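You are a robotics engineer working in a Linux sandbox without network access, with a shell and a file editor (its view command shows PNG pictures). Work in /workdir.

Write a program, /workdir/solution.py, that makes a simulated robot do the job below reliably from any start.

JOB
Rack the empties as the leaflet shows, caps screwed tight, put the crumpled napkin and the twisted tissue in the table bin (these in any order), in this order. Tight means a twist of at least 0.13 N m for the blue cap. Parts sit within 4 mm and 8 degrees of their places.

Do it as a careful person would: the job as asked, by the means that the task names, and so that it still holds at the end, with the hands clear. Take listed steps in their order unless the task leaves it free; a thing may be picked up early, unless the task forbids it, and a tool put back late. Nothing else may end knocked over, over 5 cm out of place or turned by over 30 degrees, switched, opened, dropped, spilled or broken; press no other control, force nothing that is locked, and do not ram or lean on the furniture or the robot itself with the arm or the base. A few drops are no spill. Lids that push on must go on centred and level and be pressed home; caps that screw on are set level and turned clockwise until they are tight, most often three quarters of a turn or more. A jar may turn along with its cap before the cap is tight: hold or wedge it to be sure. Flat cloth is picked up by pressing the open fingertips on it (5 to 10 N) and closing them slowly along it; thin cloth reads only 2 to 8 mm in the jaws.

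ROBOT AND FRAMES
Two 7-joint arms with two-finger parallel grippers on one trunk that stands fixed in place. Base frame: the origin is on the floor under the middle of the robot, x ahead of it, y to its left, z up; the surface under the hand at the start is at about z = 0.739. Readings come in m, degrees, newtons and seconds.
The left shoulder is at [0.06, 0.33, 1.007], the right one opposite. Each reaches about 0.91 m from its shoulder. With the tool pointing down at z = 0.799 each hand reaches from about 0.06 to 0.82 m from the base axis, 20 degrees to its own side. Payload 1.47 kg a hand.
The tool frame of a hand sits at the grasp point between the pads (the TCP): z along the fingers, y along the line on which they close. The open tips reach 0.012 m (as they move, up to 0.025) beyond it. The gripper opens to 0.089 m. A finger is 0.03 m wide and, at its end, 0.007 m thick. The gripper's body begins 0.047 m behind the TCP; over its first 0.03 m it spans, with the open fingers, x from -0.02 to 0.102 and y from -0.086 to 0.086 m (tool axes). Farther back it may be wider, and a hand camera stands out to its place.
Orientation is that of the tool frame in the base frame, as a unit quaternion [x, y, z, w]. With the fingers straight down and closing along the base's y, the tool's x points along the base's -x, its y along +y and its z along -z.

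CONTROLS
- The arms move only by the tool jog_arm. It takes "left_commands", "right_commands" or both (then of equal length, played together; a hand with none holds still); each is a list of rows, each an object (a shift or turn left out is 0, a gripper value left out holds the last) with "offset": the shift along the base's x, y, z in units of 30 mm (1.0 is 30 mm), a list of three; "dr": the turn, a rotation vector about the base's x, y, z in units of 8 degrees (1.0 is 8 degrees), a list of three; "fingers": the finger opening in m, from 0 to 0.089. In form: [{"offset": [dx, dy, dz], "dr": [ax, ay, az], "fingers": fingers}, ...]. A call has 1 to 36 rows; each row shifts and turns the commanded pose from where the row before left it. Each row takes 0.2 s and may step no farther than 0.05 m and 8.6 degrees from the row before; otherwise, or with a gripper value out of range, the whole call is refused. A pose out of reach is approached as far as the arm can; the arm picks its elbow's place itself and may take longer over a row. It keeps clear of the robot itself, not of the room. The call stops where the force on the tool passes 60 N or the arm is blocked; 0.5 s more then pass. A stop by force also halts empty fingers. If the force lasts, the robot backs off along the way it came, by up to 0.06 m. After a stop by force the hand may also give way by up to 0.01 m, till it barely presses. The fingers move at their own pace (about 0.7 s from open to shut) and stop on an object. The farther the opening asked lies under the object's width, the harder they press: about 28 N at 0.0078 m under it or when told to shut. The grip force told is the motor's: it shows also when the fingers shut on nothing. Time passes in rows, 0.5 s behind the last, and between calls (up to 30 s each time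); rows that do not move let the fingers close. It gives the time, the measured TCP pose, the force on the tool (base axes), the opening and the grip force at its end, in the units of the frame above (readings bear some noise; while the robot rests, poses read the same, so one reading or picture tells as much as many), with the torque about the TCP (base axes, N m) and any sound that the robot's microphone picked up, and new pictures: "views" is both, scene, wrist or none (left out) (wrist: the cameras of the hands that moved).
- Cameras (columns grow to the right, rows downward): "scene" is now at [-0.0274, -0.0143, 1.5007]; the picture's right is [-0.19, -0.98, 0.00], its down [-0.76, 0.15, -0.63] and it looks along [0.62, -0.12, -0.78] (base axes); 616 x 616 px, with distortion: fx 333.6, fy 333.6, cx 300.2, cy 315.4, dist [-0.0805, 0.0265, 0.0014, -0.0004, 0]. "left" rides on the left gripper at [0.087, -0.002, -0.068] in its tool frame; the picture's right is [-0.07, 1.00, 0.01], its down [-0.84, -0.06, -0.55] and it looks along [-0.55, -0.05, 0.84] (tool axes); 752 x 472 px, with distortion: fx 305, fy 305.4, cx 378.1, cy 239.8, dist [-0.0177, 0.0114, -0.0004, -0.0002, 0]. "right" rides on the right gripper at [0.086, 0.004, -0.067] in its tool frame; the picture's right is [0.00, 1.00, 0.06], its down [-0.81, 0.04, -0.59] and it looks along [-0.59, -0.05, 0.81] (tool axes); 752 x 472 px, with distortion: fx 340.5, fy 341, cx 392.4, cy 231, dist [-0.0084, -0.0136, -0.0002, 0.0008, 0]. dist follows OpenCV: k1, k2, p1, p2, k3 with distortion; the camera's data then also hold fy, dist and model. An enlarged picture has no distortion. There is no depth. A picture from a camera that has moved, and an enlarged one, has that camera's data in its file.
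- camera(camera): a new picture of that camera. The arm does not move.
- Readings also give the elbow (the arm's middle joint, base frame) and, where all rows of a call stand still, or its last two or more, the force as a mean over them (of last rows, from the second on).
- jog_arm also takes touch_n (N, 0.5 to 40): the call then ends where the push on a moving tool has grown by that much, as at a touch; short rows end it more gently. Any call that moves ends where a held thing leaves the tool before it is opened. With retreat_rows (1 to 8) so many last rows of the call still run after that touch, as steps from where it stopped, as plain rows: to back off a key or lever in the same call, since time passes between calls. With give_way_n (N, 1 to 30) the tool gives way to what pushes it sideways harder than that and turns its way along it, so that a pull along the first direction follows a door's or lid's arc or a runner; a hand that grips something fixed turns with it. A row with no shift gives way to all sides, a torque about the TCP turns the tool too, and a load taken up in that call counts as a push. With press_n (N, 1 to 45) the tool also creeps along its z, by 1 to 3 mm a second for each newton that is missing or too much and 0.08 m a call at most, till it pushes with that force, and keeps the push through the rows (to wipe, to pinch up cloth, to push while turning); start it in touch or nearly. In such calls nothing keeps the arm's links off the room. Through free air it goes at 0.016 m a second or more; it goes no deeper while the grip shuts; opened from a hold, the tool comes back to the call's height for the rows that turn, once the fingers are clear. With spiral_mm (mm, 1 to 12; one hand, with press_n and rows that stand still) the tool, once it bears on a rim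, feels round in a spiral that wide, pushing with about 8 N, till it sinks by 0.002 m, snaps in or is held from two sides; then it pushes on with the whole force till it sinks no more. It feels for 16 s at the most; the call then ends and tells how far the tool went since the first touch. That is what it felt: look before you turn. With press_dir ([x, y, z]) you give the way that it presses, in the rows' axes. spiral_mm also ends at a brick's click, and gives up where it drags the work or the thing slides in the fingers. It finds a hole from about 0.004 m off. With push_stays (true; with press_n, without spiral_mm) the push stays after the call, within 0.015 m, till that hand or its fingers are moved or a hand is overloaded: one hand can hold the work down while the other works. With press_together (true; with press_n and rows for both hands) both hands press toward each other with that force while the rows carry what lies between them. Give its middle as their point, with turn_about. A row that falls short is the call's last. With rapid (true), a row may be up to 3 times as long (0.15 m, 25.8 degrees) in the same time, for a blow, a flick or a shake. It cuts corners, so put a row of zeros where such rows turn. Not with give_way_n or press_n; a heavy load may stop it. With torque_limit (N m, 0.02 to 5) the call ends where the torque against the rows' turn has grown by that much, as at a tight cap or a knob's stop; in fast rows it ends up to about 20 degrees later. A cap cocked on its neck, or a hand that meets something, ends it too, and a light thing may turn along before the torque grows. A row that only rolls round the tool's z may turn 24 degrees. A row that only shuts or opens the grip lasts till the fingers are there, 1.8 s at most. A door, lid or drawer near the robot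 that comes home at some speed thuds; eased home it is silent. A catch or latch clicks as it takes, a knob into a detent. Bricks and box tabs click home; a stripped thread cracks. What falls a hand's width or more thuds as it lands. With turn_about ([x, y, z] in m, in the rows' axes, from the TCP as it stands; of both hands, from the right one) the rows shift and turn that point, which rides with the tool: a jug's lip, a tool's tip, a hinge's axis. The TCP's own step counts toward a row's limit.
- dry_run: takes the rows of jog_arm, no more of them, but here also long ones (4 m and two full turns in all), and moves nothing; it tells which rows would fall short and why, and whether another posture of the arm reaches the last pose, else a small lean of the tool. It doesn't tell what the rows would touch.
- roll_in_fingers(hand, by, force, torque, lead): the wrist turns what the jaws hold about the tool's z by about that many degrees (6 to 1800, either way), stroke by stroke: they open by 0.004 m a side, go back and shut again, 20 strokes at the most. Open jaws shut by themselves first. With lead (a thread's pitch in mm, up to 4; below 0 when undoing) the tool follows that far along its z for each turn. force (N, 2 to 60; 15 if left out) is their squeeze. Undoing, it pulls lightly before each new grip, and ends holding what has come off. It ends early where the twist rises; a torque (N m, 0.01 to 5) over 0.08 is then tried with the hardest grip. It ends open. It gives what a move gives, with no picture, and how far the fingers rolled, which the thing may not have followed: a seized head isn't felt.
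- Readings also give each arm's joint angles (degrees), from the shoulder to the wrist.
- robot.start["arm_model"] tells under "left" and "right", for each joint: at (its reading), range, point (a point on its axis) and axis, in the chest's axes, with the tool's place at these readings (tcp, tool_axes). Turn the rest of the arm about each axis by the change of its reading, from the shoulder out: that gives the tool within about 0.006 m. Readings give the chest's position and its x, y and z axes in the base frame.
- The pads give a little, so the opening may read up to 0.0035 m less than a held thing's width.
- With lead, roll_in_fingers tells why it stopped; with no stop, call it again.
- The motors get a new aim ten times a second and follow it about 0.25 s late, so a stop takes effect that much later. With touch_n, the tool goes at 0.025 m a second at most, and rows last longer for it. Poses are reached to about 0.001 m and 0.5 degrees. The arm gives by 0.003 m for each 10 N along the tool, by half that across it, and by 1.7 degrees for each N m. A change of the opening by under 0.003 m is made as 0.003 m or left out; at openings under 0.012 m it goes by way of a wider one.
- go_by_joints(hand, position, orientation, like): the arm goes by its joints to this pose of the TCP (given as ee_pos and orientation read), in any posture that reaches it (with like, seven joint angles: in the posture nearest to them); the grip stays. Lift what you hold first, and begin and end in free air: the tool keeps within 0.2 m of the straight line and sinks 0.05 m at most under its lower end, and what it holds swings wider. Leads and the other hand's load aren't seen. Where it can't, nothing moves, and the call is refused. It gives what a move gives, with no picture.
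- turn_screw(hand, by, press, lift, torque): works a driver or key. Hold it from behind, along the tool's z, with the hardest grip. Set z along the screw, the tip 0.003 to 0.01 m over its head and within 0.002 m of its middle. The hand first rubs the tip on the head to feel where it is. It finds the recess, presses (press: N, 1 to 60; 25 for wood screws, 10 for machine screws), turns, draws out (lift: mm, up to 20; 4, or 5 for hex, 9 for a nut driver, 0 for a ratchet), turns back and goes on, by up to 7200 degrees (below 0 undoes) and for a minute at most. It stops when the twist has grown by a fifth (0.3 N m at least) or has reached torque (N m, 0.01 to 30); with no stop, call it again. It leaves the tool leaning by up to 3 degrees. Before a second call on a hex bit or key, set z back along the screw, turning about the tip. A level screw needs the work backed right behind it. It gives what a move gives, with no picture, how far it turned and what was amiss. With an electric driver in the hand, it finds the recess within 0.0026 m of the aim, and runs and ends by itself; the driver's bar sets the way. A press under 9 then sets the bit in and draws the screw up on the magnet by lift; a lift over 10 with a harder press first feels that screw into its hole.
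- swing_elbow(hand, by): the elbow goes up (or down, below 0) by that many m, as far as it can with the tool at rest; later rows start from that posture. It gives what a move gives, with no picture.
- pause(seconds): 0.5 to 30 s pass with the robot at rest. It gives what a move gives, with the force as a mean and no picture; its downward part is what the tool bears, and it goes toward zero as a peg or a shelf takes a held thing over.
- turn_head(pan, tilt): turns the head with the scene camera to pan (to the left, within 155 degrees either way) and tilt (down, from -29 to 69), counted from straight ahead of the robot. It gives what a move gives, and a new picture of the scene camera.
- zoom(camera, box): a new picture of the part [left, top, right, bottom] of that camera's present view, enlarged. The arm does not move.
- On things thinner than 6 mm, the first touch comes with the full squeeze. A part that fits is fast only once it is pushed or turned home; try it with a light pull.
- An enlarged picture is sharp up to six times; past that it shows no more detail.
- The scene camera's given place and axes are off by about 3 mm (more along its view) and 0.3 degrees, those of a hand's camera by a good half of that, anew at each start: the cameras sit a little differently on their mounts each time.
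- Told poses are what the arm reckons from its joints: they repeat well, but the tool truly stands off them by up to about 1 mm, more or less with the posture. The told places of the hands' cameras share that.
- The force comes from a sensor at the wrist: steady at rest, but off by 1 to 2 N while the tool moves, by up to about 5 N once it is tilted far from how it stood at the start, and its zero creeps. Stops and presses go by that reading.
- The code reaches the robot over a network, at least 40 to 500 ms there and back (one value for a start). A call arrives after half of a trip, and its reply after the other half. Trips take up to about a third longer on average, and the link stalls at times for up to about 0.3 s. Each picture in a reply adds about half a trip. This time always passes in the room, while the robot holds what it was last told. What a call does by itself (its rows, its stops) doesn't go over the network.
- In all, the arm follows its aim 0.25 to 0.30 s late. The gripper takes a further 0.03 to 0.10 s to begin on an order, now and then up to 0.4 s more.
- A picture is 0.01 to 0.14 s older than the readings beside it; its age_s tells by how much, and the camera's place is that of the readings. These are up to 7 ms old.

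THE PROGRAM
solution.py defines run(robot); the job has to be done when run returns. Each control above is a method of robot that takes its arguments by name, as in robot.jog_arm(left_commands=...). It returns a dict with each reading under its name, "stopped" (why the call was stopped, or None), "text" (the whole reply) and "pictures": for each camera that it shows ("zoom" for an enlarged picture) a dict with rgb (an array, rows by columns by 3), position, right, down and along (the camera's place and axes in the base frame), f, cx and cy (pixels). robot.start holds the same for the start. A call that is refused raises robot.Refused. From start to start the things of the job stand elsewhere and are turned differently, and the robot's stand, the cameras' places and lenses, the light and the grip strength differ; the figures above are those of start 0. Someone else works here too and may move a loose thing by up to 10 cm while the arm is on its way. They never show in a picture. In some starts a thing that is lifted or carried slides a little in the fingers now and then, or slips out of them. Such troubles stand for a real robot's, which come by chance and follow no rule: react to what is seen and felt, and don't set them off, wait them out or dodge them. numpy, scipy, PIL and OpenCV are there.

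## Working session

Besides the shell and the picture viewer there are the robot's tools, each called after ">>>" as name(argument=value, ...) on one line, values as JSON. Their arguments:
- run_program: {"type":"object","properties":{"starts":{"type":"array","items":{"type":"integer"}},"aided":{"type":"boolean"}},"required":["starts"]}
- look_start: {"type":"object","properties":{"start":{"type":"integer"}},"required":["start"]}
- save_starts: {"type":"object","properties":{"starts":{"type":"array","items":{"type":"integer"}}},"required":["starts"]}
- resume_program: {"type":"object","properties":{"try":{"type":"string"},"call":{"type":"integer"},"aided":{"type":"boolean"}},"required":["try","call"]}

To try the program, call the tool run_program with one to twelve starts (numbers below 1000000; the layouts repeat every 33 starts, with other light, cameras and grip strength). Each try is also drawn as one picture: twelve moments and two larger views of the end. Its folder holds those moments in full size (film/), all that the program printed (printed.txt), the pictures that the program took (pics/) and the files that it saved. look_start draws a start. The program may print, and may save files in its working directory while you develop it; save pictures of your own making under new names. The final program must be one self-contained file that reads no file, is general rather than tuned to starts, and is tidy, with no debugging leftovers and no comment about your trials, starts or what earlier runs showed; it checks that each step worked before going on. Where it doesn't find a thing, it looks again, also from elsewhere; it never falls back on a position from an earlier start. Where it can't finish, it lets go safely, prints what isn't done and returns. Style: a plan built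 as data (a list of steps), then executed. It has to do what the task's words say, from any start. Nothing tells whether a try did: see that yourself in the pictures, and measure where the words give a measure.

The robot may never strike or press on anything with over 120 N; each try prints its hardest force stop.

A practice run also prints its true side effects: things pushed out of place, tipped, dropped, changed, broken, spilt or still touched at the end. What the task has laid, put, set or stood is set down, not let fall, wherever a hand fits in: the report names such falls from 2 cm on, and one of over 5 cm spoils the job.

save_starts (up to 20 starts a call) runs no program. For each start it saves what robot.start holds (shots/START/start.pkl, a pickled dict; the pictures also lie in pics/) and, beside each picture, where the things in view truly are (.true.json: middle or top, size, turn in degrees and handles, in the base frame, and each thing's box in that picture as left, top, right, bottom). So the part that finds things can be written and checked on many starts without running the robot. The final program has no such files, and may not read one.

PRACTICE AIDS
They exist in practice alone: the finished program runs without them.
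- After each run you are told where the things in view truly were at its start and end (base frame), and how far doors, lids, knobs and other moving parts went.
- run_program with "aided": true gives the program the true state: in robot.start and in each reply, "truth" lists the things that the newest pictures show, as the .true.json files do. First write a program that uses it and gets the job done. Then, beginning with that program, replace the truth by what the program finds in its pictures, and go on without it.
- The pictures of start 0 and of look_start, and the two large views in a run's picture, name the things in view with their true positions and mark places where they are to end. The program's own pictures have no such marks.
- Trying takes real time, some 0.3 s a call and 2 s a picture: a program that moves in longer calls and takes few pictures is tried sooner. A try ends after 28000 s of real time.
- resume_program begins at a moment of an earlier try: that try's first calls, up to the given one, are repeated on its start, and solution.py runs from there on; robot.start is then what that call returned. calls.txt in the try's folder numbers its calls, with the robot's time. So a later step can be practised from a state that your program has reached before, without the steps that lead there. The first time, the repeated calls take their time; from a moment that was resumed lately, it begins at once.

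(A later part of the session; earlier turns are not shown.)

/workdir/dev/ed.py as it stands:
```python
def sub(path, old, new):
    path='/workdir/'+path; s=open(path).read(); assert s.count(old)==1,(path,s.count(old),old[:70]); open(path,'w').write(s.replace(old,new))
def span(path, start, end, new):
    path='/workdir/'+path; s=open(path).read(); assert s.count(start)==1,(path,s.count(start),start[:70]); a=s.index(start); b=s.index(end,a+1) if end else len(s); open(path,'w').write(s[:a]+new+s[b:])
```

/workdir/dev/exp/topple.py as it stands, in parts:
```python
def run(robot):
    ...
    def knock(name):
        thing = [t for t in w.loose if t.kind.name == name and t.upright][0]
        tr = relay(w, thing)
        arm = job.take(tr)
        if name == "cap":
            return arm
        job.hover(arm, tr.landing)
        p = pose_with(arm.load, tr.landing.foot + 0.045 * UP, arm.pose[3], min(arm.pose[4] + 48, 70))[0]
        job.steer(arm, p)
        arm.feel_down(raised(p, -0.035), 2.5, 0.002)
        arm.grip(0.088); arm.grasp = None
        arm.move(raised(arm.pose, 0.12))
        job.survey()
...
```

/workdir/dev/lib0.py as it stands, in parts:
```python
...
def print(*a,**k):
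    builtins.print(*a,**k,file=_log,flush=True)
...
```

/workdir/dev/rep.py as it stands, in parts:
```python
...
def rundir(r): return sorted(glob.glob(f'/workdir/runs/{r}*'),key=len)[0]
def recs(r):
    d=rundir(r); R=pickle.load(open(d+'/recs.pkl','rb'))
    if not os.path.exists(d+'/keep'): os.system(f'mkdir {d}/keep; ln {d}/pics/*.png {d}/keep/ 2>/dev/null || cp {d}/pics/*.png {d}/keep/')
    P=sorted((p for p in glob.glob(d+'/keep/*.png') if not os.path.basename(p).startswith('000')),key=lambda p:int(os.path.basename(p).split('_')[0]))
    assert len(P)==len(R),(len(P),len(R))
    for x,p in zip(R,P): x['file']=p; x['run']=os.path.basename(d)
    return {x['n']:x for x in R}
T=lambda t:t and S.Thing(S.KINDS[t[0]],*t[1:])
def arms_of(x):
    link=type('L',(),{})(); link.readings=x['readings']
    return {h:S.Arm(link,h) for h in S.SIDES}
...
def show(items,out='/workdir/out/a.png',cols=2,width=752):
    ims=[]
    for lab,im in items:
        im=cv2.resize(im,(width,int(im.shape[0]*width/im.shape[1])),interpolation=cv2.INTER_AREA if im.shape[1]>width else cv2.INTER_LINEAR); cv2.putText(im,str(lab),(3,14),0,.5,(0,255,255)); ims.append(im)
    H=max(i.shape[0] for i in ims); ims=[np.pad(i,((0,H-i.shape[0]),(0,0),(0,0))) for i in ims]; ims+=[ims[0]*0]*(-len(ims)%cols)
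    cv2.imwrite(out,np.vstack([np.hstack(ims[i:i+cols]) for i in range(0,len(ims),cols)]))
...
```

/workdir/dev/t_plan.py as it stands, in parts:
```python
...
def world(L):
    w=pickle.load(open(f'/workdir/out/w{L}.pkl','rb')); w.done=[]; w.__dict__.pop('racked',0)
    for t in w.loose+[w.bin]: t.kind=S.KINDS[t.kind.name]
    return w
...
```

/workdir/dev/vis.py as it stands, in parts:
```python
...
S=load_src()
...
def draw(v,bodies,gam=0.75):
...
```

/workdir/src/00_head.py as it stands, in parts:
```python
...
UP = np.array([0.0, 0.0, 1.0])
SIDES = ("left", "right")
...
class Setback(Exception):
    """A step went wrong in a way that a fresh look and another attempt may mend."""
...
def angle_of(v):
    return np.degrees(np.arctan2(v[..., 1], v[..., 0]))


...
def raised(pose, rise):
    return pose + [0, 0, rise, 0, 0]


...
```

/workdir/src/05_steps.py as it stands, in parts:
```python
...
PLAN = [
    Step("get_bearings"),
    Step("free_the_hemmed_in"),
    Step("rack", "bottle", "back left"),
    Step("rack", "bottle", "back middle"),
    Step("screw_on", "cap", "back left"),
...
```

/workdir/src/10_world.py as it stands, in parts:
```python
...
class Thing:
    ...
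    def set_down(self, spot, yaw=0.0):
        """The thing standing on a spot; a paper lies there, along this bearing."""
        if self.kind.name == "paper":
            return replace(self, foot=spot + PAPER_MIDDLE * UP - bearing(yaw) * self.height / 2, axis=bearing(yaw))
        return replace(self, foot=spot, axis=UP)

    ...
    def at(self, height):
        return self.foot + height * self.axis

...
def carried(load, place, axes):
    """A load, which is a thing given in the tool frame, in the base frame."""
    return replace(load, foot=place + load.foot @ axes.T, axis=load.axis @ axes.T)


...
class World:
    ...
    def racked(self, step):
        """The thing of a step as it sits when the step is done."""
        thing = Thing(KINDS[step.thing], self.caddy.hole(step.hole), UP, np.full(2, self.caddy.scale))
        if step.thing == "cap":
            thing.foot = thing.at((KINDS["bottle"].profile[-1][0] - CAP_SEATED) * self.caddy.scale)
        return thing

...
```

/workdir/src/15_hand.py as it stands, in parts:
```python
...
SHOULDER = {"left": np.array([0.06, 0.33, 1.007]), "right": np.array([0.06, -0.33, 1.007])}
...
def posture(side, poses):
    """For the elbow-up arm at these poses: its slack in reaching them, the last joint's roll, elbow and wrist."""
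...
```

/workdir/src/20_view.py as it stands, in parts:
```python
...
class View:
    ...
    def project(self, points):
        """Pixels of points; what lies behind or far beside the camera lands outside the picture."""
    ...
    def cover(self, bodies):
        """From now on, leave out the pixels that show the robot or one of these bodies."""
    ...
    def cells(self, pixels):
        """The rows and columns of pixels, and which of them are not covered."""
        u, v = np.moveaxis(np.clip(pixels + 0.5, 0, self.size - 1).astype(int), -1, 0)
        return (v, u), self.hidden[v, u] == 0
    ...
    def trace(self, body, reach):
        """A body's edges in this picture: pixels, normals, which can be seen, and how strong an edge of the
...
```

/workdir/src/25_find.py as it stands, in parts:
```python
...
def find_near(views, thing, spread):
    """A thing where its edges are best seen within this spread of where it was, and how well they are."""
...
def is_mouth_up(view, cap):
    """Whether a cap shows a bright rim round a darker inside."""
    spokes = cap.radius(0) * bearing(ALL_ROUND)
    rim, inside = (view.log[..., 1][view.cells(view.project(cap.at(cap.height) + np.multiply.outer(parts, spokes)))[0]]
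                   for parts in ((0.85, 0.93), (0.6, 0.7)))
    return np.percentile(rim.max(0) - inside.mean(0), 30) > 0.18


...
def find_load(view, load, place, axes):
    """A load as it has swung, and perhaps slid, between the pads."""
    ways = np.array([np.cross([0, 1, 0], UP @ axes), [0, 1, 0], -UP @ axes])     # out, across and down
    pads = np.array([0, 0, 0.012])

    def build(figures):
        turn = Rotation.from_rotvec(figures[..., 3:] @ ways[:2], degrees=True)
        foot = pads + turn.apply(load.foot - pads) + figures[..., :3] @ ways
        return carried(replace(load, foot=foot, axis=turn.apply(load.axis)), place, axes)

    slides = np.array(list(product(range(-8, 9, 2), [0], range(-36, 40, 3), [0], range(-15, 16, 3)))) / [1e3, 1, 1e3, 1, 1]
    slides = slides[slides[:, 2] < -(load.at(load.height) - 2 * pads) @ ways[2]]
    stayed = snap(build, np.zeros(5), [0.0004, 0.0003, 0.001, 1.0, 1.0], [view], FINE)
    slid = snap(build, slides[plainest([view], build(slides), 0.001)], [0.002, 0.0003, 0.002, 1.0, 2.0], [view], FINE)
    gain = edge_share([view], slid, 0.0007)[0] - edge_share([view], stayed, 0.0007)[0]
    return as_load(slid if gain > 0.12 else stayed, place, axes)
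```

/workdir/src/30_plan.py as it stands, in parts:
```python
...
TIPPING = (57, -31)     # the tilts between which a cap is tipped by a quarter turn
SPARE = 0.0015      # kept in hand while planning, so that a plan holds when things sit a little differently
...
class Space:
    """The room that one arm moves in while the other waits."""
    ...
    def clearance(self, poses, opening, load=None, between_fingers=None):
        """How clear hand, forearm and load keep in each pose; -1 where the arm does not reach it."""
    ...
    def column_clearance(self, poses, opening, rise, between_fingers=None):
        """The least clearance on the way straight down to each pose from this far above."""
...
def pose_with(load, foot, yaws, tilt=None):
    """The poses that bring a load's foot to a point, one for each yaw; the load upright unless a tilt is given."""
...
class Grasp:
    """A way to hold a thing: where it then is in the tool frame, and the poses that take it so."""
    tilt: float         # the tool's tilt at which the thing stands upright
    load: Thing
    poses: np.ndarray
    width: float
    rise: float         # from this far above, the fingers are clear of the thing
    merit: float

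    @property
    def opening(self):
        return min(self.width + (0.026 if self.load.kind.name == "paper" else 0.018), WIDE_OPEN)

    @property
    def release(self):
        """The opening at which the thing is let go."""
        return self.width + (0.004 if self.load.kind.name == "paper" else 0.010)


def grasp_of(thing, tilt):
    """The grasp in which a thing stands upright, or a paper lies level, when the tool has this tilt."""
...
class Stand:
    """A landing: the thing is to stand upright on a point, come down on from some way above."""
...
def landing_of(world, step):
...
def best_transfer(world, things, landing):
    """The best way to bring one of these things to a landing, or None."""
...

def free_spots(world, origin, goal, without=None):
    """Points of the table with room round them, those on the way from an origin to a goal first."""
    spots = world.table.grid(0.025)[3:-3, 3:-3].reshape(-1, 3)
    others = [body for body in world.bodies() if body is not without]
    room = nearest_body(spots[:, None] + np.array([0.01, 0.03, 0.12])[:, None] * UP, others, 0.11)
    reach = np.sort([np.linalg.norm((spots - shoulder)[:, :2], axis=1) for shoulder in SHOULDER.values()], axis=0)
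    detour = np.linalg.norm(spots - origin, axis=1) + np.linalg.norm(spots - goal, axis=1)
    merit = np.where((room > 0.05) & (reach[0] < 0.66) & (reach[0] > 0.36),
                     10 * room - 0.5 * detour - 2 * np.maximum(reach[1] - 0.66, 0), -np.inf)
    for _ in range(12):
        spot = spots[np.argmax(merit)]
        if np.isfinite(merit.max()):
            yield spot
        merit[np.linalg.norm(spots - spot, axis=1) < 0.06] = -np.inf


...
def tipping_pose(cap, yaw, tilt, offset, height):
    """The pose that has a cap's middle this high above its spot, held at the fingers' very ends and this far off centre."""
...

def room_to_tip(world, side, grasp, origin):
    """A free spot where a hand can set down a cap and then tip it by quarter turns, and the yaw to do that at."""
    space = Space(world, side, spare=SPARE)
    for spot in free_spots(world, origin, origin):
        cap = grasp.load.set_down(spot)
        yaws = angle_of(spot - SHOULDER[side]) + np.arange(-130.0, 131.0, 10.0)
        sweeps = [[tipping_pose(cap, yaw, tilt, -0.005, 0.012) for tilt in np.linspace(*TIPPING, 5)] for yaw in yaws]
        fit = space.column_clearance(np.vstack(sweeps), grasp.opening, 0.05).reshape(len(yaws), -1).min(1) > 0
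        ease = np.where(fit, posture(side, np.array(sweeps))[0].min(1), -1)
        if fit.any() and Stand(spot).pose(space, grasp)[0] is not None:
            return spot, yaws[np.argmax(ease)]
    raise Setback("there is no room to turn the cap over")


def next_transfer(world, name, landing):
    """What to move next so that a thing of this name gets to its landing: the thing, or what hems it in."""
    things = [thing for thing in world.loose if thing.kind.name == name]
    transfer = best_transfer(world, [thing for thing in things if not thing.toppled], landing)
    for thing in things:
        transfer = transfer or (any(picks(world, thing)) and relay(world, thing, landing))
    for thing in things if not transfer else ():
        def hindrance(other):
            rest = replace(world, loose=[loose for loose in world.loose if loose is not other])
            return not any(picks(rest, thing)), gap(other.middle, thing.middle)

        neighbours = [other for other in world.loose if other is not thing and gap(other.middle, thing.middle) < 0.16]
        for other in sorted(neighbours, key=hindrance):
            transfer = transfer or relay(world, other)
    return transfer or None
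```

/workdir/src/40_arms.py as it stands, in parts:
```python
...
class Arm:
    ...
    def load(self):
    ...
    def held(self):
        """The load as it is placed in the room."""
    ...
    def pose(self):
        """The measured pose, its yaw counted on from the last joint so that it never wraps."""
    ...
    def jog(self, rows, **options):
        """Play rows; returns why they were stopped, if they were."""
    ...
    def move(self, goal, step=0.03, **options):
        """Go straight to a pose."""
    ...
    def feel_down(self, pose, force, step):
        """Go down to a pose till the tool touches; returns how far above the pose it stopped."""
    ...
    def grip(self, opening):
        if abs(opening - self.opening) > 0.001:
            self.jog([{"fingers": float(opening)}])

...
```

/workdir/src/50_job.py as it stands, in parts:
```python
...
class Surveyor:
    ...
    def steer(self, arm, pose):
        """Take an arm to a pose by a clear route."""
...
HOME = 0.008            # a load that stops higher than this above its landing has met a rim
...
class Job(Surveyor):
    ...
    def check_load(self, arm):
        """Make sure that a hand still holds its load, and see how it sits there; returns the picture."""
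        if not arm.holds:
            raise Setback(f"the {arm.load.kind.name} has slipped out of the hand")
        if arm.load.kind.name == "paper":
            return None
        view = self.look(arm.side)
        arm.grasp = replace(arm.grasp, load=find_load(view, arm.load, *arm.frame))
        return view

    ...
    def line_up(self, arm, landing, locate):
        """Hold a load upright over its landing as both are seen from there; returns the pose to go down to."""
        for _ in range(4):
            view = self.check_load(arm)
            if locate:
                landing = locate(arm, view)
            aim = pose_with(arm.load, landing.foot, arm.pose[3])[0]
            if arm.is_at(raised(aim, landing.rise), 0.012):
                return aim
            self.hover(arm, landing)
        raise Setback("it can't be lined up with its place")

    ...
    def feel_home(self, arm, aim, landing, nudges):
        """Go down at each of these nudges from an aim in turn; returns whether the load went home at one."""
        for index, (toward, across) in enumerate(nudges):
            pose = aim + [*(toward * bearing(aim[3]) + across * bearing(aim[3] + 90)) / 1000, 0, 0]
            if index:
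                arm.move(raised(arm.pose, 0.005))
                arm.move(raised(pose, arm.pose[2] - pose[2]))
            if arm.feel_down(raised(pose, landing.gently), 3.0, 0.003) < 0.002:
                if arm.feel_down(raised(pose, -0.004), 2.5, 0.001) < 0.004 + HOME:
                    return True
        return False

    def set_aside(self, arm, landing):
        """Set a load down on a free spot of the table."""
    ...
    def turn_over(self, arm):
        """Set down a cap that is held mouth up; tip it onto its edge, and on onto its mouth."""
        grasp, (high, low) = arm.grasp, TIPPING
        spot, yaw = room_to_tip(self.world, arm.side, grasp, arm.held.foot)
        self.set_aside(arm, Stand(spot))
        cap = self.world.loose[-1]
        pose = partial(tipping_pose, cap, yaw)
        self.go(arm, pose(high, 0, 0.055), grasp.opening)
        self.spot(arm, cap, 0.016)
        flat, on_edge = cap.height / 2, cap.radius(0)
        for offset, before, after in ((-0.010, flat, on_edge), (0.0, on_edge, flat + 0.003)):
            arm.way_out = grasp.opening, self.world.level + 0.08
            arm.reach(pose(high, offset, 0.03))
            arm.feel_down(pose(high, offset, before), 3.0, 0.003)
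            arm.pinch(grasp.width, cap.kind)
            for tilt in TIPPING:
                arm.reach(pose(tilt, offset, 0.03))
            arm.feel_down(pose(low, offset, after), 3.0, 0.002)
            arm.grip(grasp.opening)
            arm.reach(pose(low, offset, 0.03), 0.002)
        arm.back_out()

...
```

```bash
cd /workdir/dev && python3 - <<'E'
from ed import *
sub('src/40_arms.py','''            self.jog([{"fingers": float(opening)}])''','''            self.jog([{"fingers": float(opening)}] * 3)''')
sub('src/25_find.py','30) > 0.18','30) > 0.10')
sub('src/25_find.py','[0.002, 0.0003, 0.002, 1.0, 2.0]','[0.002, 0.0003, 0.002, 2.0, 2.0]')
sub('src/50_job.py','''                if arm.feel_down(raised(pose, -0.004), 2.5, 0.001) < 0.004 + HOME:''','''                if arm.feel_down(raised(pose, -0.010), 2.5, 0.001) < 0.010 + HOME:''')
sub('src/50_job.py','''        for _ in range(4):
            view = self.check_load(arm)
            if locate:
''','''        for _ in range(4):
            before, view = arm.load, self.check_load(arm)
            if locate:
                if np.linalg.norm(arm.load.middle - before.middle) > 0.015:
                    raise Setback("it has slid too far in the fingers")
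''')
sub('src/30_plan.py','''def free_spots(world, origin, goal, without=None):''','''def free_spots(world, origin, goal, without=None, count=12):''')
sub('src/30_plan.py','''    for _ in range(12):
        spot = spots[np.argmax(merit)]
        if np.isfinite(merit.max()):
            yield spot
        merit[np.linalg.norm(spots - spot, axis=1) < 0.06] = -np.inf''','''    for _ in range(count):
        spot = spots[np.argmax(merit)]
        if np.isfinite(merit.max()):
            yield spot
        merit[np.linalg.norm(spots - spot, axis=1) < 0.2 / np.sqrt(count)] = -np.inf''')
span('src/30_plan.py','def room_to_tip','def next_transfer','''def room_to_tip(world, holder, grasp, origin):
    """A free spot where the holder can set down a cap, and the side and yaw of a hand that can tip it there."""
    for spot, side in product(free_spots(world, origin, origin, count=60), SIDES):
        cap, space = grasp.load.set_down(spot), Space(world, side, spare=SPARE)
        yaws = angle_of(spot - SHOULDER[side]) + np.arange(-140.0, 141.0, 7.0)
        sweeps = [[tipping_pose(cap, yaw, tilt, -0.005, 0.012) for tilt in np.linspace(*TIPPING, 5)] for yaw in yaws]
        fit = space.column_clearance(np.vstack(sweeps), grasp.opening, 0.05).reshape(len(yaws), -1).min(1) > 0
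        ease = np.where(fit, posture(side, np.array(sweeps))[0].min(1), -1)
        if fit.any() and Stand(spot).pose(Space(world, holder), grasp)[0] is not None:
            return spot, side, yaws[np.argmax(ease)]
    raise Setback("there is no room to turn the cap over")


''')
sub('src/50_job.py','''        spot, yaw = room_to_tip(self.world, arm.side, grasp, arm.held.foot)
        self.set_aside(arm, Stand(spot))
        cap = self.world.loose[-1]''','''        spot, side, yaw = room_to_tip(self.world, arm.side, grasp, arm.held.foot)
        self.set_aside(arm, Stand(spot))
        arm, cap = self.arms[side], self.world.loose[-1]''')
E
cat > t_tip.py <<'E'
from t_plan import *
for L in map(int,sys.argv[1:]):
    w=world(L); w.loose=[t for t in w.loose if t.kind.name!='bottle']; w.done=S.PLAN[:4]; o=f'{L:2d}'
    for cap in [t for t in w.loose if t.kind.name=='cap']:
        tr=S.best_transfer(w,[cap],S.landing_of(w,S.PLAN[4])); t0=time.time()
        side=tr.side if tr else 'right'; g=tr.grasp if tr else S.grasp_of(cap,8.)
        try:
            sp,s,y=S.room_to_tip(replace(w,loose=[t for t in w.loose if t is not cap]),side,g,cap.foot); o+=f' {side[0]}{g.tilt:.0f}>{s[0]} {sp[:2].round(2)} {y:.0f}'
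        except S.Setback: o+=f' {side[0]}{g.tilt:.0f} NONE'
        o+=f' {time.time()-t0:.0f}s'
    print(o)
E
./all.sh t_tip.py; python3 - <<'E'
import glob,json,collections
c=collections.Counter()
for f in glob.glob('/workdir/shots/*/pics/*scene.true.json'):
    d=json.load(open(f)); d=d if isinstance(d,list) else d.get('things',d)
    for t in d: c[t['name'],t.get('tilt') and round(t['tilt'],-1)]+=1
print(c)
E
```

```text
 0 r8>r [ 0.48 -0.45] 82 0s r8>l [ 0.46 -0.08] 53 0s
 1 r16>l [ 0.42 -0.02] 53 1s r0>l [ 0.41 -0.1 ] 47 0s
 2 r8>l [ 0.39 -0.09] 46 0s l16>r [ 0.47 -0.31] 101 1s
 3 l0>r [ 0.45 -0.08] -66 0s l0>l [ 0.47 -0.16] -141 0s
 4 r16>l [ 0.54 -0.05] -122 0s r16>l [ 0.52 -0.14] 38 0s
 5 r16>r [ 0.47 -0.2 ] -80 0s r16>r [ 0.47 -0.2 ] -80 0s
 6 l16>l [0.5  0.11] 71 0s l16>l [0.48 0.18] -110 0s
 7 r0>l [0.52 0.02] -118 0s l8>l [ 0.45 -0.04] 41 3s
 8 l16>r [ 0.47 -0.32] -97 1s l16>l [0.48 0.1 ] 76 0s
 9 l0>l [0.51 0.05] 73 0s l8>l [0.51 0.03] 71 0s
10 r8>r [ 0.45 -0.42] 85 2s r8>r [ 0.45 -0.42] 85 3s
11 l24>l [0.49 0.03] -140 0s l24>l [0.49 0.  ] -135 0s
12 l16>r [ 0.47 -0.16] -75 0s l16>l [ 0.48 -0.06] 69 1s
13 r-10>r [ 0.34 -0.61] 53 1s r0>r [ 0.35 -0.59] -139 1s
14 r0>r [ 0.47 -0.21] -82 0s r0>r [ 0.47 -0.32] -96 1s
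15 l0>r [ 0.49 -0.21] -76 3s l0>r [ 0.46 -0.24] -85 1s
16 l8>l [0.47 0.13] 65 0s l8>l [0.44 0.03] 59 0s
17 r24>r [ 0.53 -0.27] 106 1s r16>r [ 0.53 -0.27] 106 0s
18 r24>r [ 0.51 -0.37] 100 2s r24>r [ 0.47 -0.33] 98 0s
19 l24>r [ 0.48 -0.28] 104 1s l0>l [0.45 0.09] 60 1s
Counter({('used tumbler', 0): 40, ('blue cap', 0): 40, ('drained bottle', 0): 20, ('drained bottle', 90): 20, ('drained can', 0): 20, ('paper cup', 0): 20, ('crumpled napkin', None): 20, ('twisted tissue', None): 20, ('clearing caddy', 0): 18, ('table bin', 0): 16, ('table bin', None): 2, ('leaflet', 0): 1})
```

```bash
cd /workdir/dev && python3 - <<'E'
from ed import *
sub('src/50_job.py','''            before, view = arm.load, self.check_load(arm)
            if locate:
                if np.linalg.norm(arm.load.middle - before.middle) > 0.015:
''','''            view = self.check_load(arm)
            if locate:
                if np.linalg.norm(arm.grasp.slid) > 0.016:
''')
sub('src/50_job.py','''        arm.grasp = replace(arm.grasp, load=find_load(view, arm.load, *arm.frame))
''','''        load = find_load(view, arm.load, *arm.frame)
        arm.grasp = replace(arm.grasp, load=load, slid=arm.grasp.slid + load.middle - arm.load.middle)
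''')
sub('src/30_plan.py','''    merit: float

    @property
    def opening''','''    merit: float
    slid: object = 0.0  # how the thing has moved in the fingers since

    @property
    def opening''')
sub('dev/exp/topple.py','''        job.steer(arm, p)
''','''        tl = [t for t in (48, 40, 34, -34, -40) if Space(w, arm.side).clearance(pose_with(arm.load, tr.landing.foot + 0.02 * UP, arm.pose[3], arm.pose[4] + t), 0.088)[0] > 0.003]
        if not tl: raise Setback("no tilt")
        p = pose_with(arm.load, tr.landing.foot + 0.045 * UP, arm.pose[3], arm.pose[4] + tl[0])[0]
        arm.move(p)
''')
E
./mkexp topple
```

```text
(no output)
```

>>> run_program(starts=[42,43,44,45], aided=true)

```text
start 42: the program ran to its end; ended at 2235 s after 1317 calls; force stops 0; side effects: none; picture: runs/022_start42/film.png
truly, at the start (base frame, m): drained bottle middle [0.529, 0.065, 0.818], turned -1.0 degrees; drained bottle middle [0.612, -0.216, 0.759], turned -172.0 degrees; drained can middle [0.713, -0.132, 0.8], turned -44.0 degrees; used tumbler middle [0.68, 0.565, 0.777], turned -126.0 degrees; used tumbler middle [0.501, 0.268, 0.777], turned -1.0 degrees; paper cup middle [0.87, -0.194, 0.77], turned -29.0 degrees; blue cap middle [0.501, 0.201, 0.742], turned 8.0 degrees; blue cap middle [0.458, 0.163, 0.742], turned 25.0 degrees; crumpled napkin middle [0.485, 0.479, 0.748]; twisted tissue middle [0.527, 0.362, 0.746]; table bin middle [0.664, 0.375, 0.797], turned -169.0 degrees; clearing caddy middle [0.691, 0.126, 0.754], turned -73.0 degrees
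truly, at the end (base frame, m): drained bottle middle [0.708, 0.224, 0.824], turned -9.0 degrees; drained bottle middle [0.733, 0.138, 0.824], turned 76.0 degrees; drained can middle [0.759, 0.055, 0.805], turned -24.0 degrees; used tumbler middle [0.631, 0.198, 0.783], turned -86.0 degrees; used tumbler middle [0.655, 0.115, 0.783], turned -12.0 degrees; paper cup middle [0.682, 0.033, 0.775], turned -27.0 degrees; blue cap middle [0.708, 0.224, 0.903], turned 20.0 degrees; blue cap middle [0.507, 0.05, 0.742], turned -85.0 degrees; crumpled napkin middle [0.653, 0.386, 0.754]; table bin top [0.664, 0.375, 0.74], turned -169.0 degrees; twisted tissue middle [0.663, 0.354, 0.75]
SETUP there is no room to turn the cap over
SETUP Setback('no tilt')
SETUP Setback('no tilt')
SETUP Setback('no tilt')
SETUP DONE
Done: free the hemmed in
Done: rack bottle (back left)
Done: rack bottle (back middle)
Done: screw on cap (back left)
screw on cap (back middle): the bottle is not where it was
screw on cap (back middle): the bottle is not where it was
screw on cap (back middle): the bottle is not where it was
screw on cap (back middle): the bottle is not where it was
screw on cap (back middle): the bottle is not where it was
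screw on cap (back middle): the bottle is not where it was
screw on cap (back middle): the bottle is not where it was
Done: screw on cap (back middle)
Done: rack can (back right)
Done: rack glass (front left)
Done: rack glass (front middle)
Done: rack cup (front right)
throw away paper: the bin is not where it was
throw away paper: the bin is not where it was
Done: throw away paper
throw away paper: not all things are to be seen
throw away paper: not all things are to be seen
throw away paper: not all things are to be seen
throw away paper: not all things are to be seen
throw away paper: not all things are to be seen
throw away paper: not all things are to be seen
throw away paper: not all things are to be seen
Done: throw away paper
look it over: not all things are to be seen
look it over: not all things are to be seen
look it over: not all things are to be seen
look it over: not all things are to be seen
look it over: not all things are to be seen
look it over: not all things are to be seen
look it over: not all things are to be seen
Done: look it over
Not done: screw on cap (back middle); throw away paper; look it over

start 43: the program ran to its end; ended at 1006 s after 630 calls; force stops 0; side effects: none; picture: runs/022_start43/film.png
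truly, at the start (base frame, m): drained bottle middle [0.709, -0.333, 0.833], turned 109.0 degrees; drained bottle middle [0.531, -0.467, 0.774], turned 144.0 degrees; drained can middle [0.461, -0.198, 0.815], turned -90.0 degrees; used tumbler middle [0.561, 0.301, 0.792], turned 53.0 degrees; used tumbler middle [0.472, 0.063, 0.792], turned 2.0 degrees; paper cup middle [0.565, -0.31, 0.785], turned -2.0 degrees; blue cap middle [0.727, -0.027, 0.757], turned -126.0 degrees; blue cap middle [0.455, -0.024, 0.757], turned 107.0 degrees; crumpled napkin middle [0.458, 0.298, 0.763]; twisted tissue middle [0.481, 0.176, 0.761]; table bin middle [0.588, 0.164, 0.812], turned -95.0 degrees; clearing caddy middle [0.598, -0.105, 0.769], turned -91.0 degrees
truly, at the end (base frame, m): drained bottle middle [0.644, -0.017, 0.839], turned 54.0 degrees; drained bottle middle [0.643, -0.104, 0.839], turned 78.0 degrees; drained can middle [0.641, -0.192, 0.82], turned -41.0 degrees; used tumbler middle [0.561, -0.105, 0.798], turned -137.0 degrees; used tumbler middle [0.564, -0.017, 0.798], turned -47.0 degrees; paper cup middle [0.562, -0.192, 0.791], turned 39.0 degrees; blue cap middle [0.644, -0.017, 0.918], turned 121.0 degrees; blue cap middle [0.643, -0.104, 0.918], turned 48.0 degrees; crumpled napkin middle [0.563, 0.147, 0.768]; table bin top [0.588, 0.164, 0.756], turned -95.0 degrees; twisted tissue middle [0.589, 0.19, 0.767]
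SETUP there is no room to turn the cap over
SETUP Setback('no tilt')
SETUP Setback('stopped in row 2 (right hand): the held thing left the tool; the commanded pose is now the measured one')
SETUP DONE
Done: free the hemmed in
Done: rack bottle (back left)
Done: rack bottle (back middle)
Done: screw on cap (back left)
Done: screw on cap (back middle)
Done: rack can (back right)
Done: rack glass (front left)
Done: rack glass (front middle)
Done: rack cup (front right)
Done: throw away paper
throw away paper: no hand can bring it to its place
throw away paper: no hand can bring it to its place
Done: throw away paper
Done: look it over

start 44: the program ran to its end; ended at 2237 s after 1655 calls; force stops 0; side effects: none; picture: runs/022_start44/film.png
truly, at the start (base frame, m): drained bottle middle [0.448, 0.297, 0.822], turned 16.0 degrees; drained bottle middle [0.55, -0.315, 0.765], turned 178.0 degrees; drained can middle [0.826, -0.329, 0.804], turned -78.0 degrees; used tumbler middle [0.629, -0.474, 0.782], turned 76.0 degrees; used tumbler middle [0.658, -0.358, 0.782], turned 71.0 degrees; paper cup middle [0.537, 0.183, 0.775], turned -164.0 degrees; blue cap middle [0.491, -0.101, 0.748], turned 14.0 degrees; blue cap middle [0.553, -0.165, 0.748], turned 88.0 degrees; crumpled napkin middle [0.502, 0.394, 0.754]; table bin top [0.769, 0.402, 0.747], turned -46.0 degrees; twisted tissue middle [0.536, 0.274, 0.752]; clearing caddy middle [0.681, -0.031, 0.759], turned -112.0 degrees
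truly, at the end (base frame, m): drained bottle middle [0.753, 0.033, 0.828], turned -85.0 degrees; drained bottle middle [0.722, -0.048, 0.828], turned -144.0 degrees; drained can middle [0.689, -0.127, 0.81], turned 88.0 degrees; used tumbler middle [0.648, -0.018, 0.788], turned -159.0 degrees; used tumbler middle [0.679, 0.061, 0.788], turned 161.0 degrees; paper cup middle [0.616, -0.097, 0.78], turned 146.0 degrees; blue cap middle [0.49, -0.024, 0.748], turned -7.0 degrees; blue cap middle [0.753, 0.033, 0.906], turned 93.0 degrees; crumpled napkin middle [0.766, 0.412, 0.77]; twisted tissue middle [0.783, 0.392, 0.759]
SETUP the cap is not where it was
SETUP Setback('no tilt')
SETUP Setback('no tilt')
SETUP DONE
Done: free the hemmed in
rack bottle (back left): it does not sit in its hole
rack bottle (back left): the bottle is not where it was
rack bottle (back left): the bottle is not where it was
rack bottle (back left): the bottle is not where it was
rack bottle (back left): the bottle is not where it was
rack bottle (back left): the bottle is not where it was
rack bottle (back left): the bottle is not where it was
Done: rack bottle (back left)
Done: rack bottle (back middle)
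screw on cap (back left): the cap lay mouth up
screw on cap (back left): the bottle is not where it was
Done: screw on cap (back left)
screw on cap (back middle): the bottle is not where it was
screw on cap (back middle): the bottle is not where it was
screw on cap (back middle): the bottle is not where it was
screw on cap (back middle): the bottle is not where it was
screw on cap (back middle): the bottle is not where it was
screw on cap (back middle): the bottle is not where it was
screw on cap (back middle): the bottle is not where it was
Done: screw on cap (back middle)
Done: rack can (back right)
Done: rack glass (front left)
Done: rack glass (front middle)
rack cup (front right): as it sits in the hand, it can't be brought to its place
Done: rack cup (front right)
Done: throw away paper
Done: throw away paper
look it over: not all things are to be seen
look it over: not all things are to be seen
look it over: not all things are to be seen
look it over: not all things are to be seen
look it over: not all things are to be seen
look it over: not all things are to be seen
look it over: not all things are to be seen
Done: look it over
Not done: rack bottle (back left); screw on cap (back middle); look it over

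start 45: the program ran to its end; ended at 1772 s after 1183 calls; force stops 0; side effects: none; picture: runs/022_start45/film.png
truly, at the start (base frame, m): drained bottle middle [0.728, -0.281, 0.837], turned 76.0 degrees; drained bottle middle [0.544, -0.404, 0.771], turned 177.0 degrees; drained can middle [0.624, -0.378, 0.816], turned 68.0 degrees; used tumbler middle [0.739, -0.389, 0.791], turned -125.0 degrees; used tumbler middle [0.645, 0.351, 0.791], turned 180.0 degrees; paper cup middle [0.559, 0.144, 0.783], turned -95.0 degrees; blue cap middle [0.464, -0.153, 0.752], turned -134.0 degrees; blue cap middle [0.453, 0.159, 0.752], turned 34.0 degrees; crumpled napkin middle [0.544, 0.351, 0.757]; twisted tissue middle [0.559, 0.227, 0.755]; table bin middle [0.709, 0.195, 0.811], turned -113.0 degrees; clearing caddy middle [0.664, -0.087, 0.766], turned -75.0 degrees
truly, at the end (base frame, m): drained bottle middle [0.685, 0.02, 0.843], turned 72.0 degrees; drained bottle middle [0.71, -0.074, 0.843], turned -109.0 degrees; drained can middle [0.736, -0.167, 0.823], turned 11.0 degrees; used tumbler middle [0.601, -0.004, 0.798], turned -40.0 degrees; used tumbler middle [0.624, -0.096, 0.798], turned 150.0 degrees; paper cup middle [0.557, 0.134, 0.771], turned 93.0 degrees; blue cap middle [0.685, 0.02, 0.931], turned -47.0 degrees; blue cap middle [0.71, -0.074, 0.931], turned 89.0 degrees; crumpled napkin middle [0.688, 0.173, 0.767]; table bin top [0.709, 0.195, 0.75], turned -113.0 degrees; twisted tissue middle [0.71, 0.186, 0.763]
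SETUP left on edge
SETUP Setback('no tilt')
SETUP DONE
Done: free the hemmed in
Done: rack bottle (back left)
Done: rack bottle (back middle)
screw on cap (back left): the cap lay mouth up
Done: screw on cap (back left)
screw on cap (back middle): the cap lay mouth up
Done: screw on cap (back middle)
rack can (back right): the can lies the other way round
rack can (back right): the can lies the other way round
Done: rack can (back right)
Done: rack glass (front left)
Done: rack glass (front middle)
rack cup (front right): not all things are to be seen
rack cup (front right): not all things are to be seen
rack cup (front right): not all things are to be seen
rack cup (front right): not all things are to be seen
rack cup (front right): not all things are to be seen
rack cup (front right): not all things are to be seen
rack cup (front right): not all things are to be seen
Done: rack cup (front right)
Done: throw away paper
Done: throw away paper
Done: look it over
Not done: rack cup (front right)
```

```bash
cd /workdir && grep -h -B1 'bottle is not where\|bin is not where\|does not sit' runs/022_start4[24]/log.txt | grep near | cut -c1-140; echo; grep -h 'near neck' runs/022_start4[35]/log.txt | cut -c1-100; grep -h 'survey' runs/022_start42/log.txt | awk '{print $1,$NF}' | tr '\n' ' '; grep -h 'near bin' runs/022*/log.txt | cut -c1-100
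```

```text
[376]   near neck q=0.44 err[1.8 1.3 0.7] tilt 0/0.0 moved [0.9 -0.3]
[422]   near neck q=0.36 err[0.7 1.4 0.7] tilt 0/0.0 moved [-0.1 -0.0]
[496]   near neck q=0.45 err[1.8 1.3 0.7] tilt 0/0.0 moved [1.3 -0.4]
[542]   near neck q=0.42 err[1.4 1.6 0.7] tilt 0/0.0 moved [0.4 0.0]
[615]   near neck q=0.33 err[1.9 0.9 0.7] tilt 0/0.0 moved [1.3 -0.7]
[661]   near neck q=0.38 err[0.8 2.1 0.7] tilt 0/0.0 moved [-0.1 0.6]
[735]   near neck q=0.42 err[1.6 1.0 0.7] tilt 0/0.0 moved [1.0 -0.5]
[868]   near bin q=0.46 err[-4.7 -0.0 -0.3] tilt 0/0.0 moved [-5.1 -1.4]
[913]   near bin q=0.46 err[1.4 2.5 -0.2] tilt 0/0.0 moved [-2.0 1.6]
[321]   near bottle q=0.00 err[-20.9 -24.7 -6.8] tilt 0/0.0 moved [-24.0 -24.0]
[374]   near bottle q=0.00 err[-21.1 -24.3 -6.8] tilt 0/0.0 moved [-24.0 -24.0]
[394]   near bottle q=0.00 err[-20.8 -24.7 -6.8] tilt 0/0.0 moved [-24.0 -24.0]
[447]   near bottle q=0.00 err[-20.7 -24.6 -6.8] tilt 0/0.0 moved [-24.0 -24.0]
[467]   near bottle q=0.00 err[-20.6 -24.7 -6.8] tilt 0/0.0 moved [-24.0 -24.0]
[518]   near bottle q=0.00 err[-21.0 -24.1 -6.8] tilt 0/0.0 moved [-24.0 -24.0]
[675]   near neck q=0.39 err[-0.7 -0.8 -1.1] tilt 0/0.0 moved [0.2 0.9]
[830]   near neck q=0.43 err[-0.3 0.2 -1.1] tilt 0/0.0 moved [1.5 -0.1]
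[875]   near neck q=0.45 err[-0.4 0.3 -1.1] tilt 0/0.0 moved [1.2 0.2]
[951]   near neck q=0.42 err[-0.2 0.2 -1.1] tilt 0/0.0 moved [1.4 -0.1]
[998]   near neck q=0.40 err[-0.6 -2.8 -1.1] tilt 0/0.0 moved [1.1 -3.0]
[1078]   near neck q=0.44 err[-0.0 0.1 -1.1] tilt 0/0.0 moved [1.6 -0.2]
[1124]   near neck q=0.44 err[-0.1 0.0 -1.1] tilt 0/0.0 moved [1.3 0.0]
[1198]   near neck q=0.44 err[-0.0 0.3 -1.1] tilt 0/0.0 moved [1.5 -0.0]

[298]   near neck q=0.84 err[-0.7 0.6 -0.2] tilt 0/0.0 moved [-1.0 0.9]
[353]   near neck q=0.79 err[-1.1 -0.1 -0.2] tilt 0/0.0 moved [-0.4 0.8]
[485]   near neck q=0.52 err[1.4 -0.3 0.4] tilt 0/0.0 moved [1.3 0.5]
[694]   near neck q=0.59 err[0.1 -0.2 0.4] tilt 0/0.0 moved [2.0 0.4]
[18] gla1 [71] gla1 [108] cap2 [144] can1 [182] gla2 [226] cup3 [402] cap1 [475] cap0 [520] cap1 [594] cap0 [641] cap1 [713] cap0 [892] pap5 [954] cap1 [984] cap1 [1025] cap1 [1033] cap1 [1072] cap0 [1080] cap1 [1119] cap1 [1127] cap0 [1135] cap0 [1143] cap0 [1182] cap1 [1190] cap1 [1198] cap1 [1206] cap1 [1246] cap1 [1254] cap0 [1262] cap0 [1270] cap0 [1309] cap0 [1317] cap1 [868]   near bin q=0.46 err[-4.7 -0.0 -0.3] tilt 0/0.0 moved [-5.1 -1.4]
[907]   near bin q=0.48 err[3.5 0.3 -0.2] tilt 0/0.0 moved [4.2 -1.1]
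[908]   near bin q=0.50 err[3.4 0.9 -0.2] tilt 0/0.0 moved [-0.0 0.6]
[913]   near bin q=0.46 err[1.4 2.5 -0.2] tilt 0/0.0 moved [-2.0 1.6]
[966]   near bin q=0.57 err[2.6 1.0 -0.3] tilt 0/0.0 moved [1.9 -0.5]
[971]   near bin q=0.55 err[2.4 1.6 -0.3] tilt 0/0.0 moved [-0.2 0.6]
[538]   near bin q=0.70 err[1.4 0.2 0.3] tilt 0/0.0 moved [0.5 -1.8]
[543]   near bin q=0.68 err[1.6 0.1 0.3] tilt 0/0.0 moved [0.3 -0.1]
[612]   near bin q=0.78 err[1.1 0.3 0.7] tilt 0/0.0 moved [0.4 -0.9]
[617]   near bin q=0.74 err[1.4 -0.0 0.7] tilt 0/0.0 moved [0.2 -0.3]
[1426]   near bin q=0.59 err[3.7 0.6 1.6] tilt 0/0.0 moved [3.2 2.3]
[1427]   near bin q=0.59 err[3.7 0.8 1.6] tilt 0/0.0 moved [-0.0 0.2]
[1432]   near bin q=0.59 err[3.8 0.9 1.6] tilt 0/0.0 moved [0.1 0.0]
[1445]   near bin q=0.57 err[3.4 1.0 1.6] tilt 0/0.0 moved [-0.4 0.1]
[1450]   near bin q=0.60 err[3.3 1.2 1.6] tilt 0/0.0 moved [-0.0 0.2]
[1146]   near bin q=0.67 err[2.4 -2.1 -0.3] tilt 0/0.0 moved [1.3 -2.1]
[1147]   near bin q=0.65 err[2.4 -2.1 -0.3] tilt 0/0.0 moved [0.0 0.1]
[1152]   near bin q=0.70 err[2.6 -2.3 -0.3] tilt 0/0.0 moved [0.1 -0.3]
[1164]   near bin q=0.66 err[2.3 -2.1 -0.3] tilt 0/0.0 moved [-0.3 0.2]
[1169]   near bin q=0.68 err[2.3 -2.2 -0.3] tilt 0/0.0 moved [-0.0 -0.1]
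```

```bash
cd /workdir/dev && cat crops.py; cat > t_neck.py <<'E'
from rep import *
items=[]
for a in sys.argv[1:]:
    r,n=a.split(':'); x=recs(r)[int(n)]; v=view(x); w=world(x); A=arms_of(x)[x['cam']]; L=T(x['loads'][x['cam']]); h=S.carried(L,*A.frame)
    st=[s for s in S.PLAN if s.thing=='cap' and s not in w.done][0]
    b=replace(w.racked(replace(st,thing='bottle')),kind=S.NECK); v.cover([h]); f,q=S.find_near([v],b,.008)
    im=draw(v,[f]); cs,_=cv2.findContours(v.hidden,cv2.RETR_LIST,1); cv2.drawContours(im,cs,-1,(255,0,255),1)
    c=v.project(f.at(.157)).astype(int); c=np.clip(c,[100,75],v.size-[100,75]); items.append((f'{a} q{q:.2f} tilt {A.pose[4]:.0f} grain {np.median(v.grain[v.cells(v.trace(f,0)[0])[0]]):.3f}',im[c[1]-75:c[1]+75,c[0]-100:c[0]+100]))
show(items,cols=3,width=600)
E
python3 t_neck.py 022_start42:376 022_start42:615 022_start44:675 022_start44:998 022_start45:485 022_start43:298
```

```text
from rep import *
# crops.py run:n[:kind] ...
items=[]; C={}
for a in sys.argv[1:]:
    r,n,*k=a.split(':'); R=C.setdefault(r,None) or recs(r); C[r]=R; x=R[int(n)]; v=view(x); w=world(x); A=arms_of(x)
    tg=x['tags'][0]
    if k: b=w.racked(S.PLAN[int(k[0])])
    elif tg[0]=='spot': b=min(w.loose+[w.bin],key=lambda t:np.linalg.norm(t.middle-tg[2]))
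    elif tg[0]=='load': b=S.carried(T(x['loads'][x['cam']]),*A[x['cam']].frame)
    else: b=w.racked(S.PLAN[tg[1]])
    if b.upright: b=true_thing(x,b.kind.name,b.middle) or b
    items.append((a,crop(v,[b],480,dots=not os.environ.get('NODOTS'))))
show(items,cols=4,width=400)Traceback (most recent call last):
  File "/workdir/dev/t_neck.py", line 4, in <module>
    r,n=a.split(':'); x=recs(r)[int(n)]; v=view(x); w=world(x); A=arms_of(x)[x['cam']]; L=T(x['loads'][x['cam']]); h=S.carried(L,*A.frame)
                        ~~~~~~~^^^^^^^^
KeyError: 376
```

View /workdir/out/a.png

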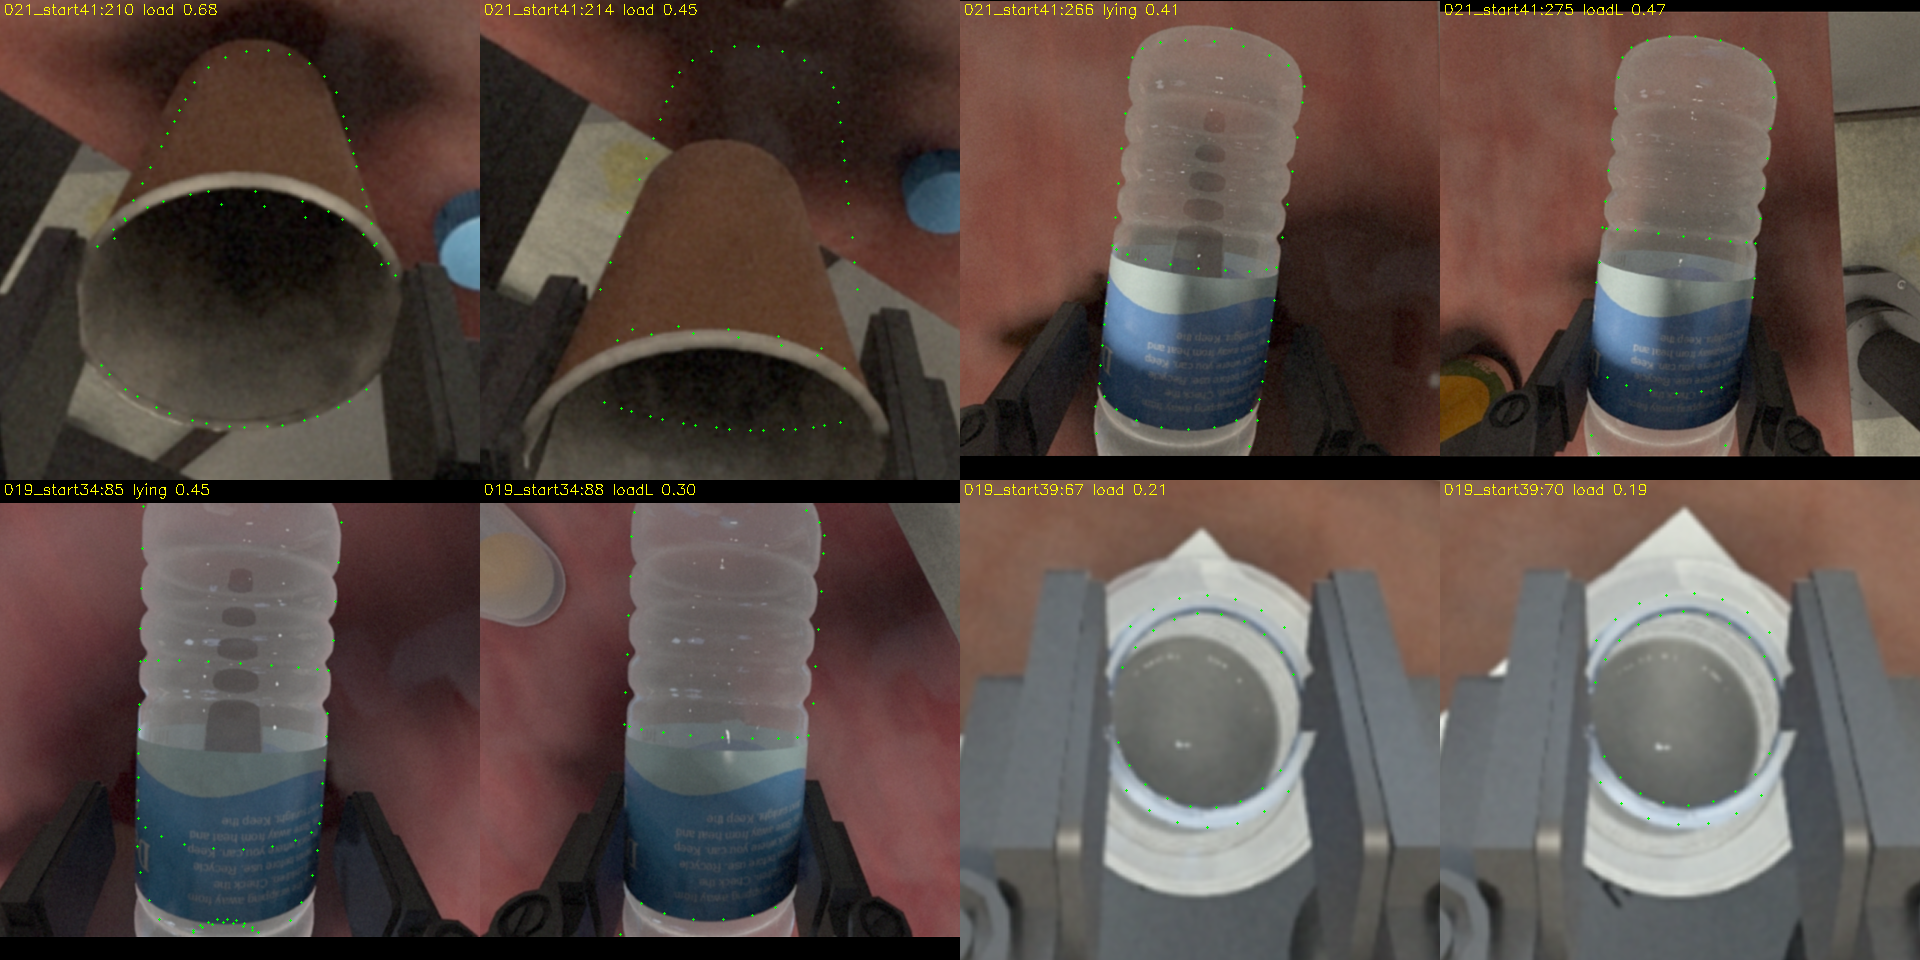

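```bash
cd /workdir/dev
python3 - <<'E'
from ed import *
sub('dev/rep.py','''    return {x['n']:x for x in R}''','''    return Recs({x['n']:x for x in R})''')
sub('dev/rep.py','''def recs(r):''','''class Recs(dict):
    def __missing__(s,n): return s[max(k for k in s if k<=n)]
import functools
@functools.lru_cache(None)
def recs(r):''')
E
rm ../out/a.png; python3 t_neck.py 022_start42:376 022_start42:615 022_start44:675 022_start44:998 022_start45:485 022_start43:298
```

```text
(no output)
```

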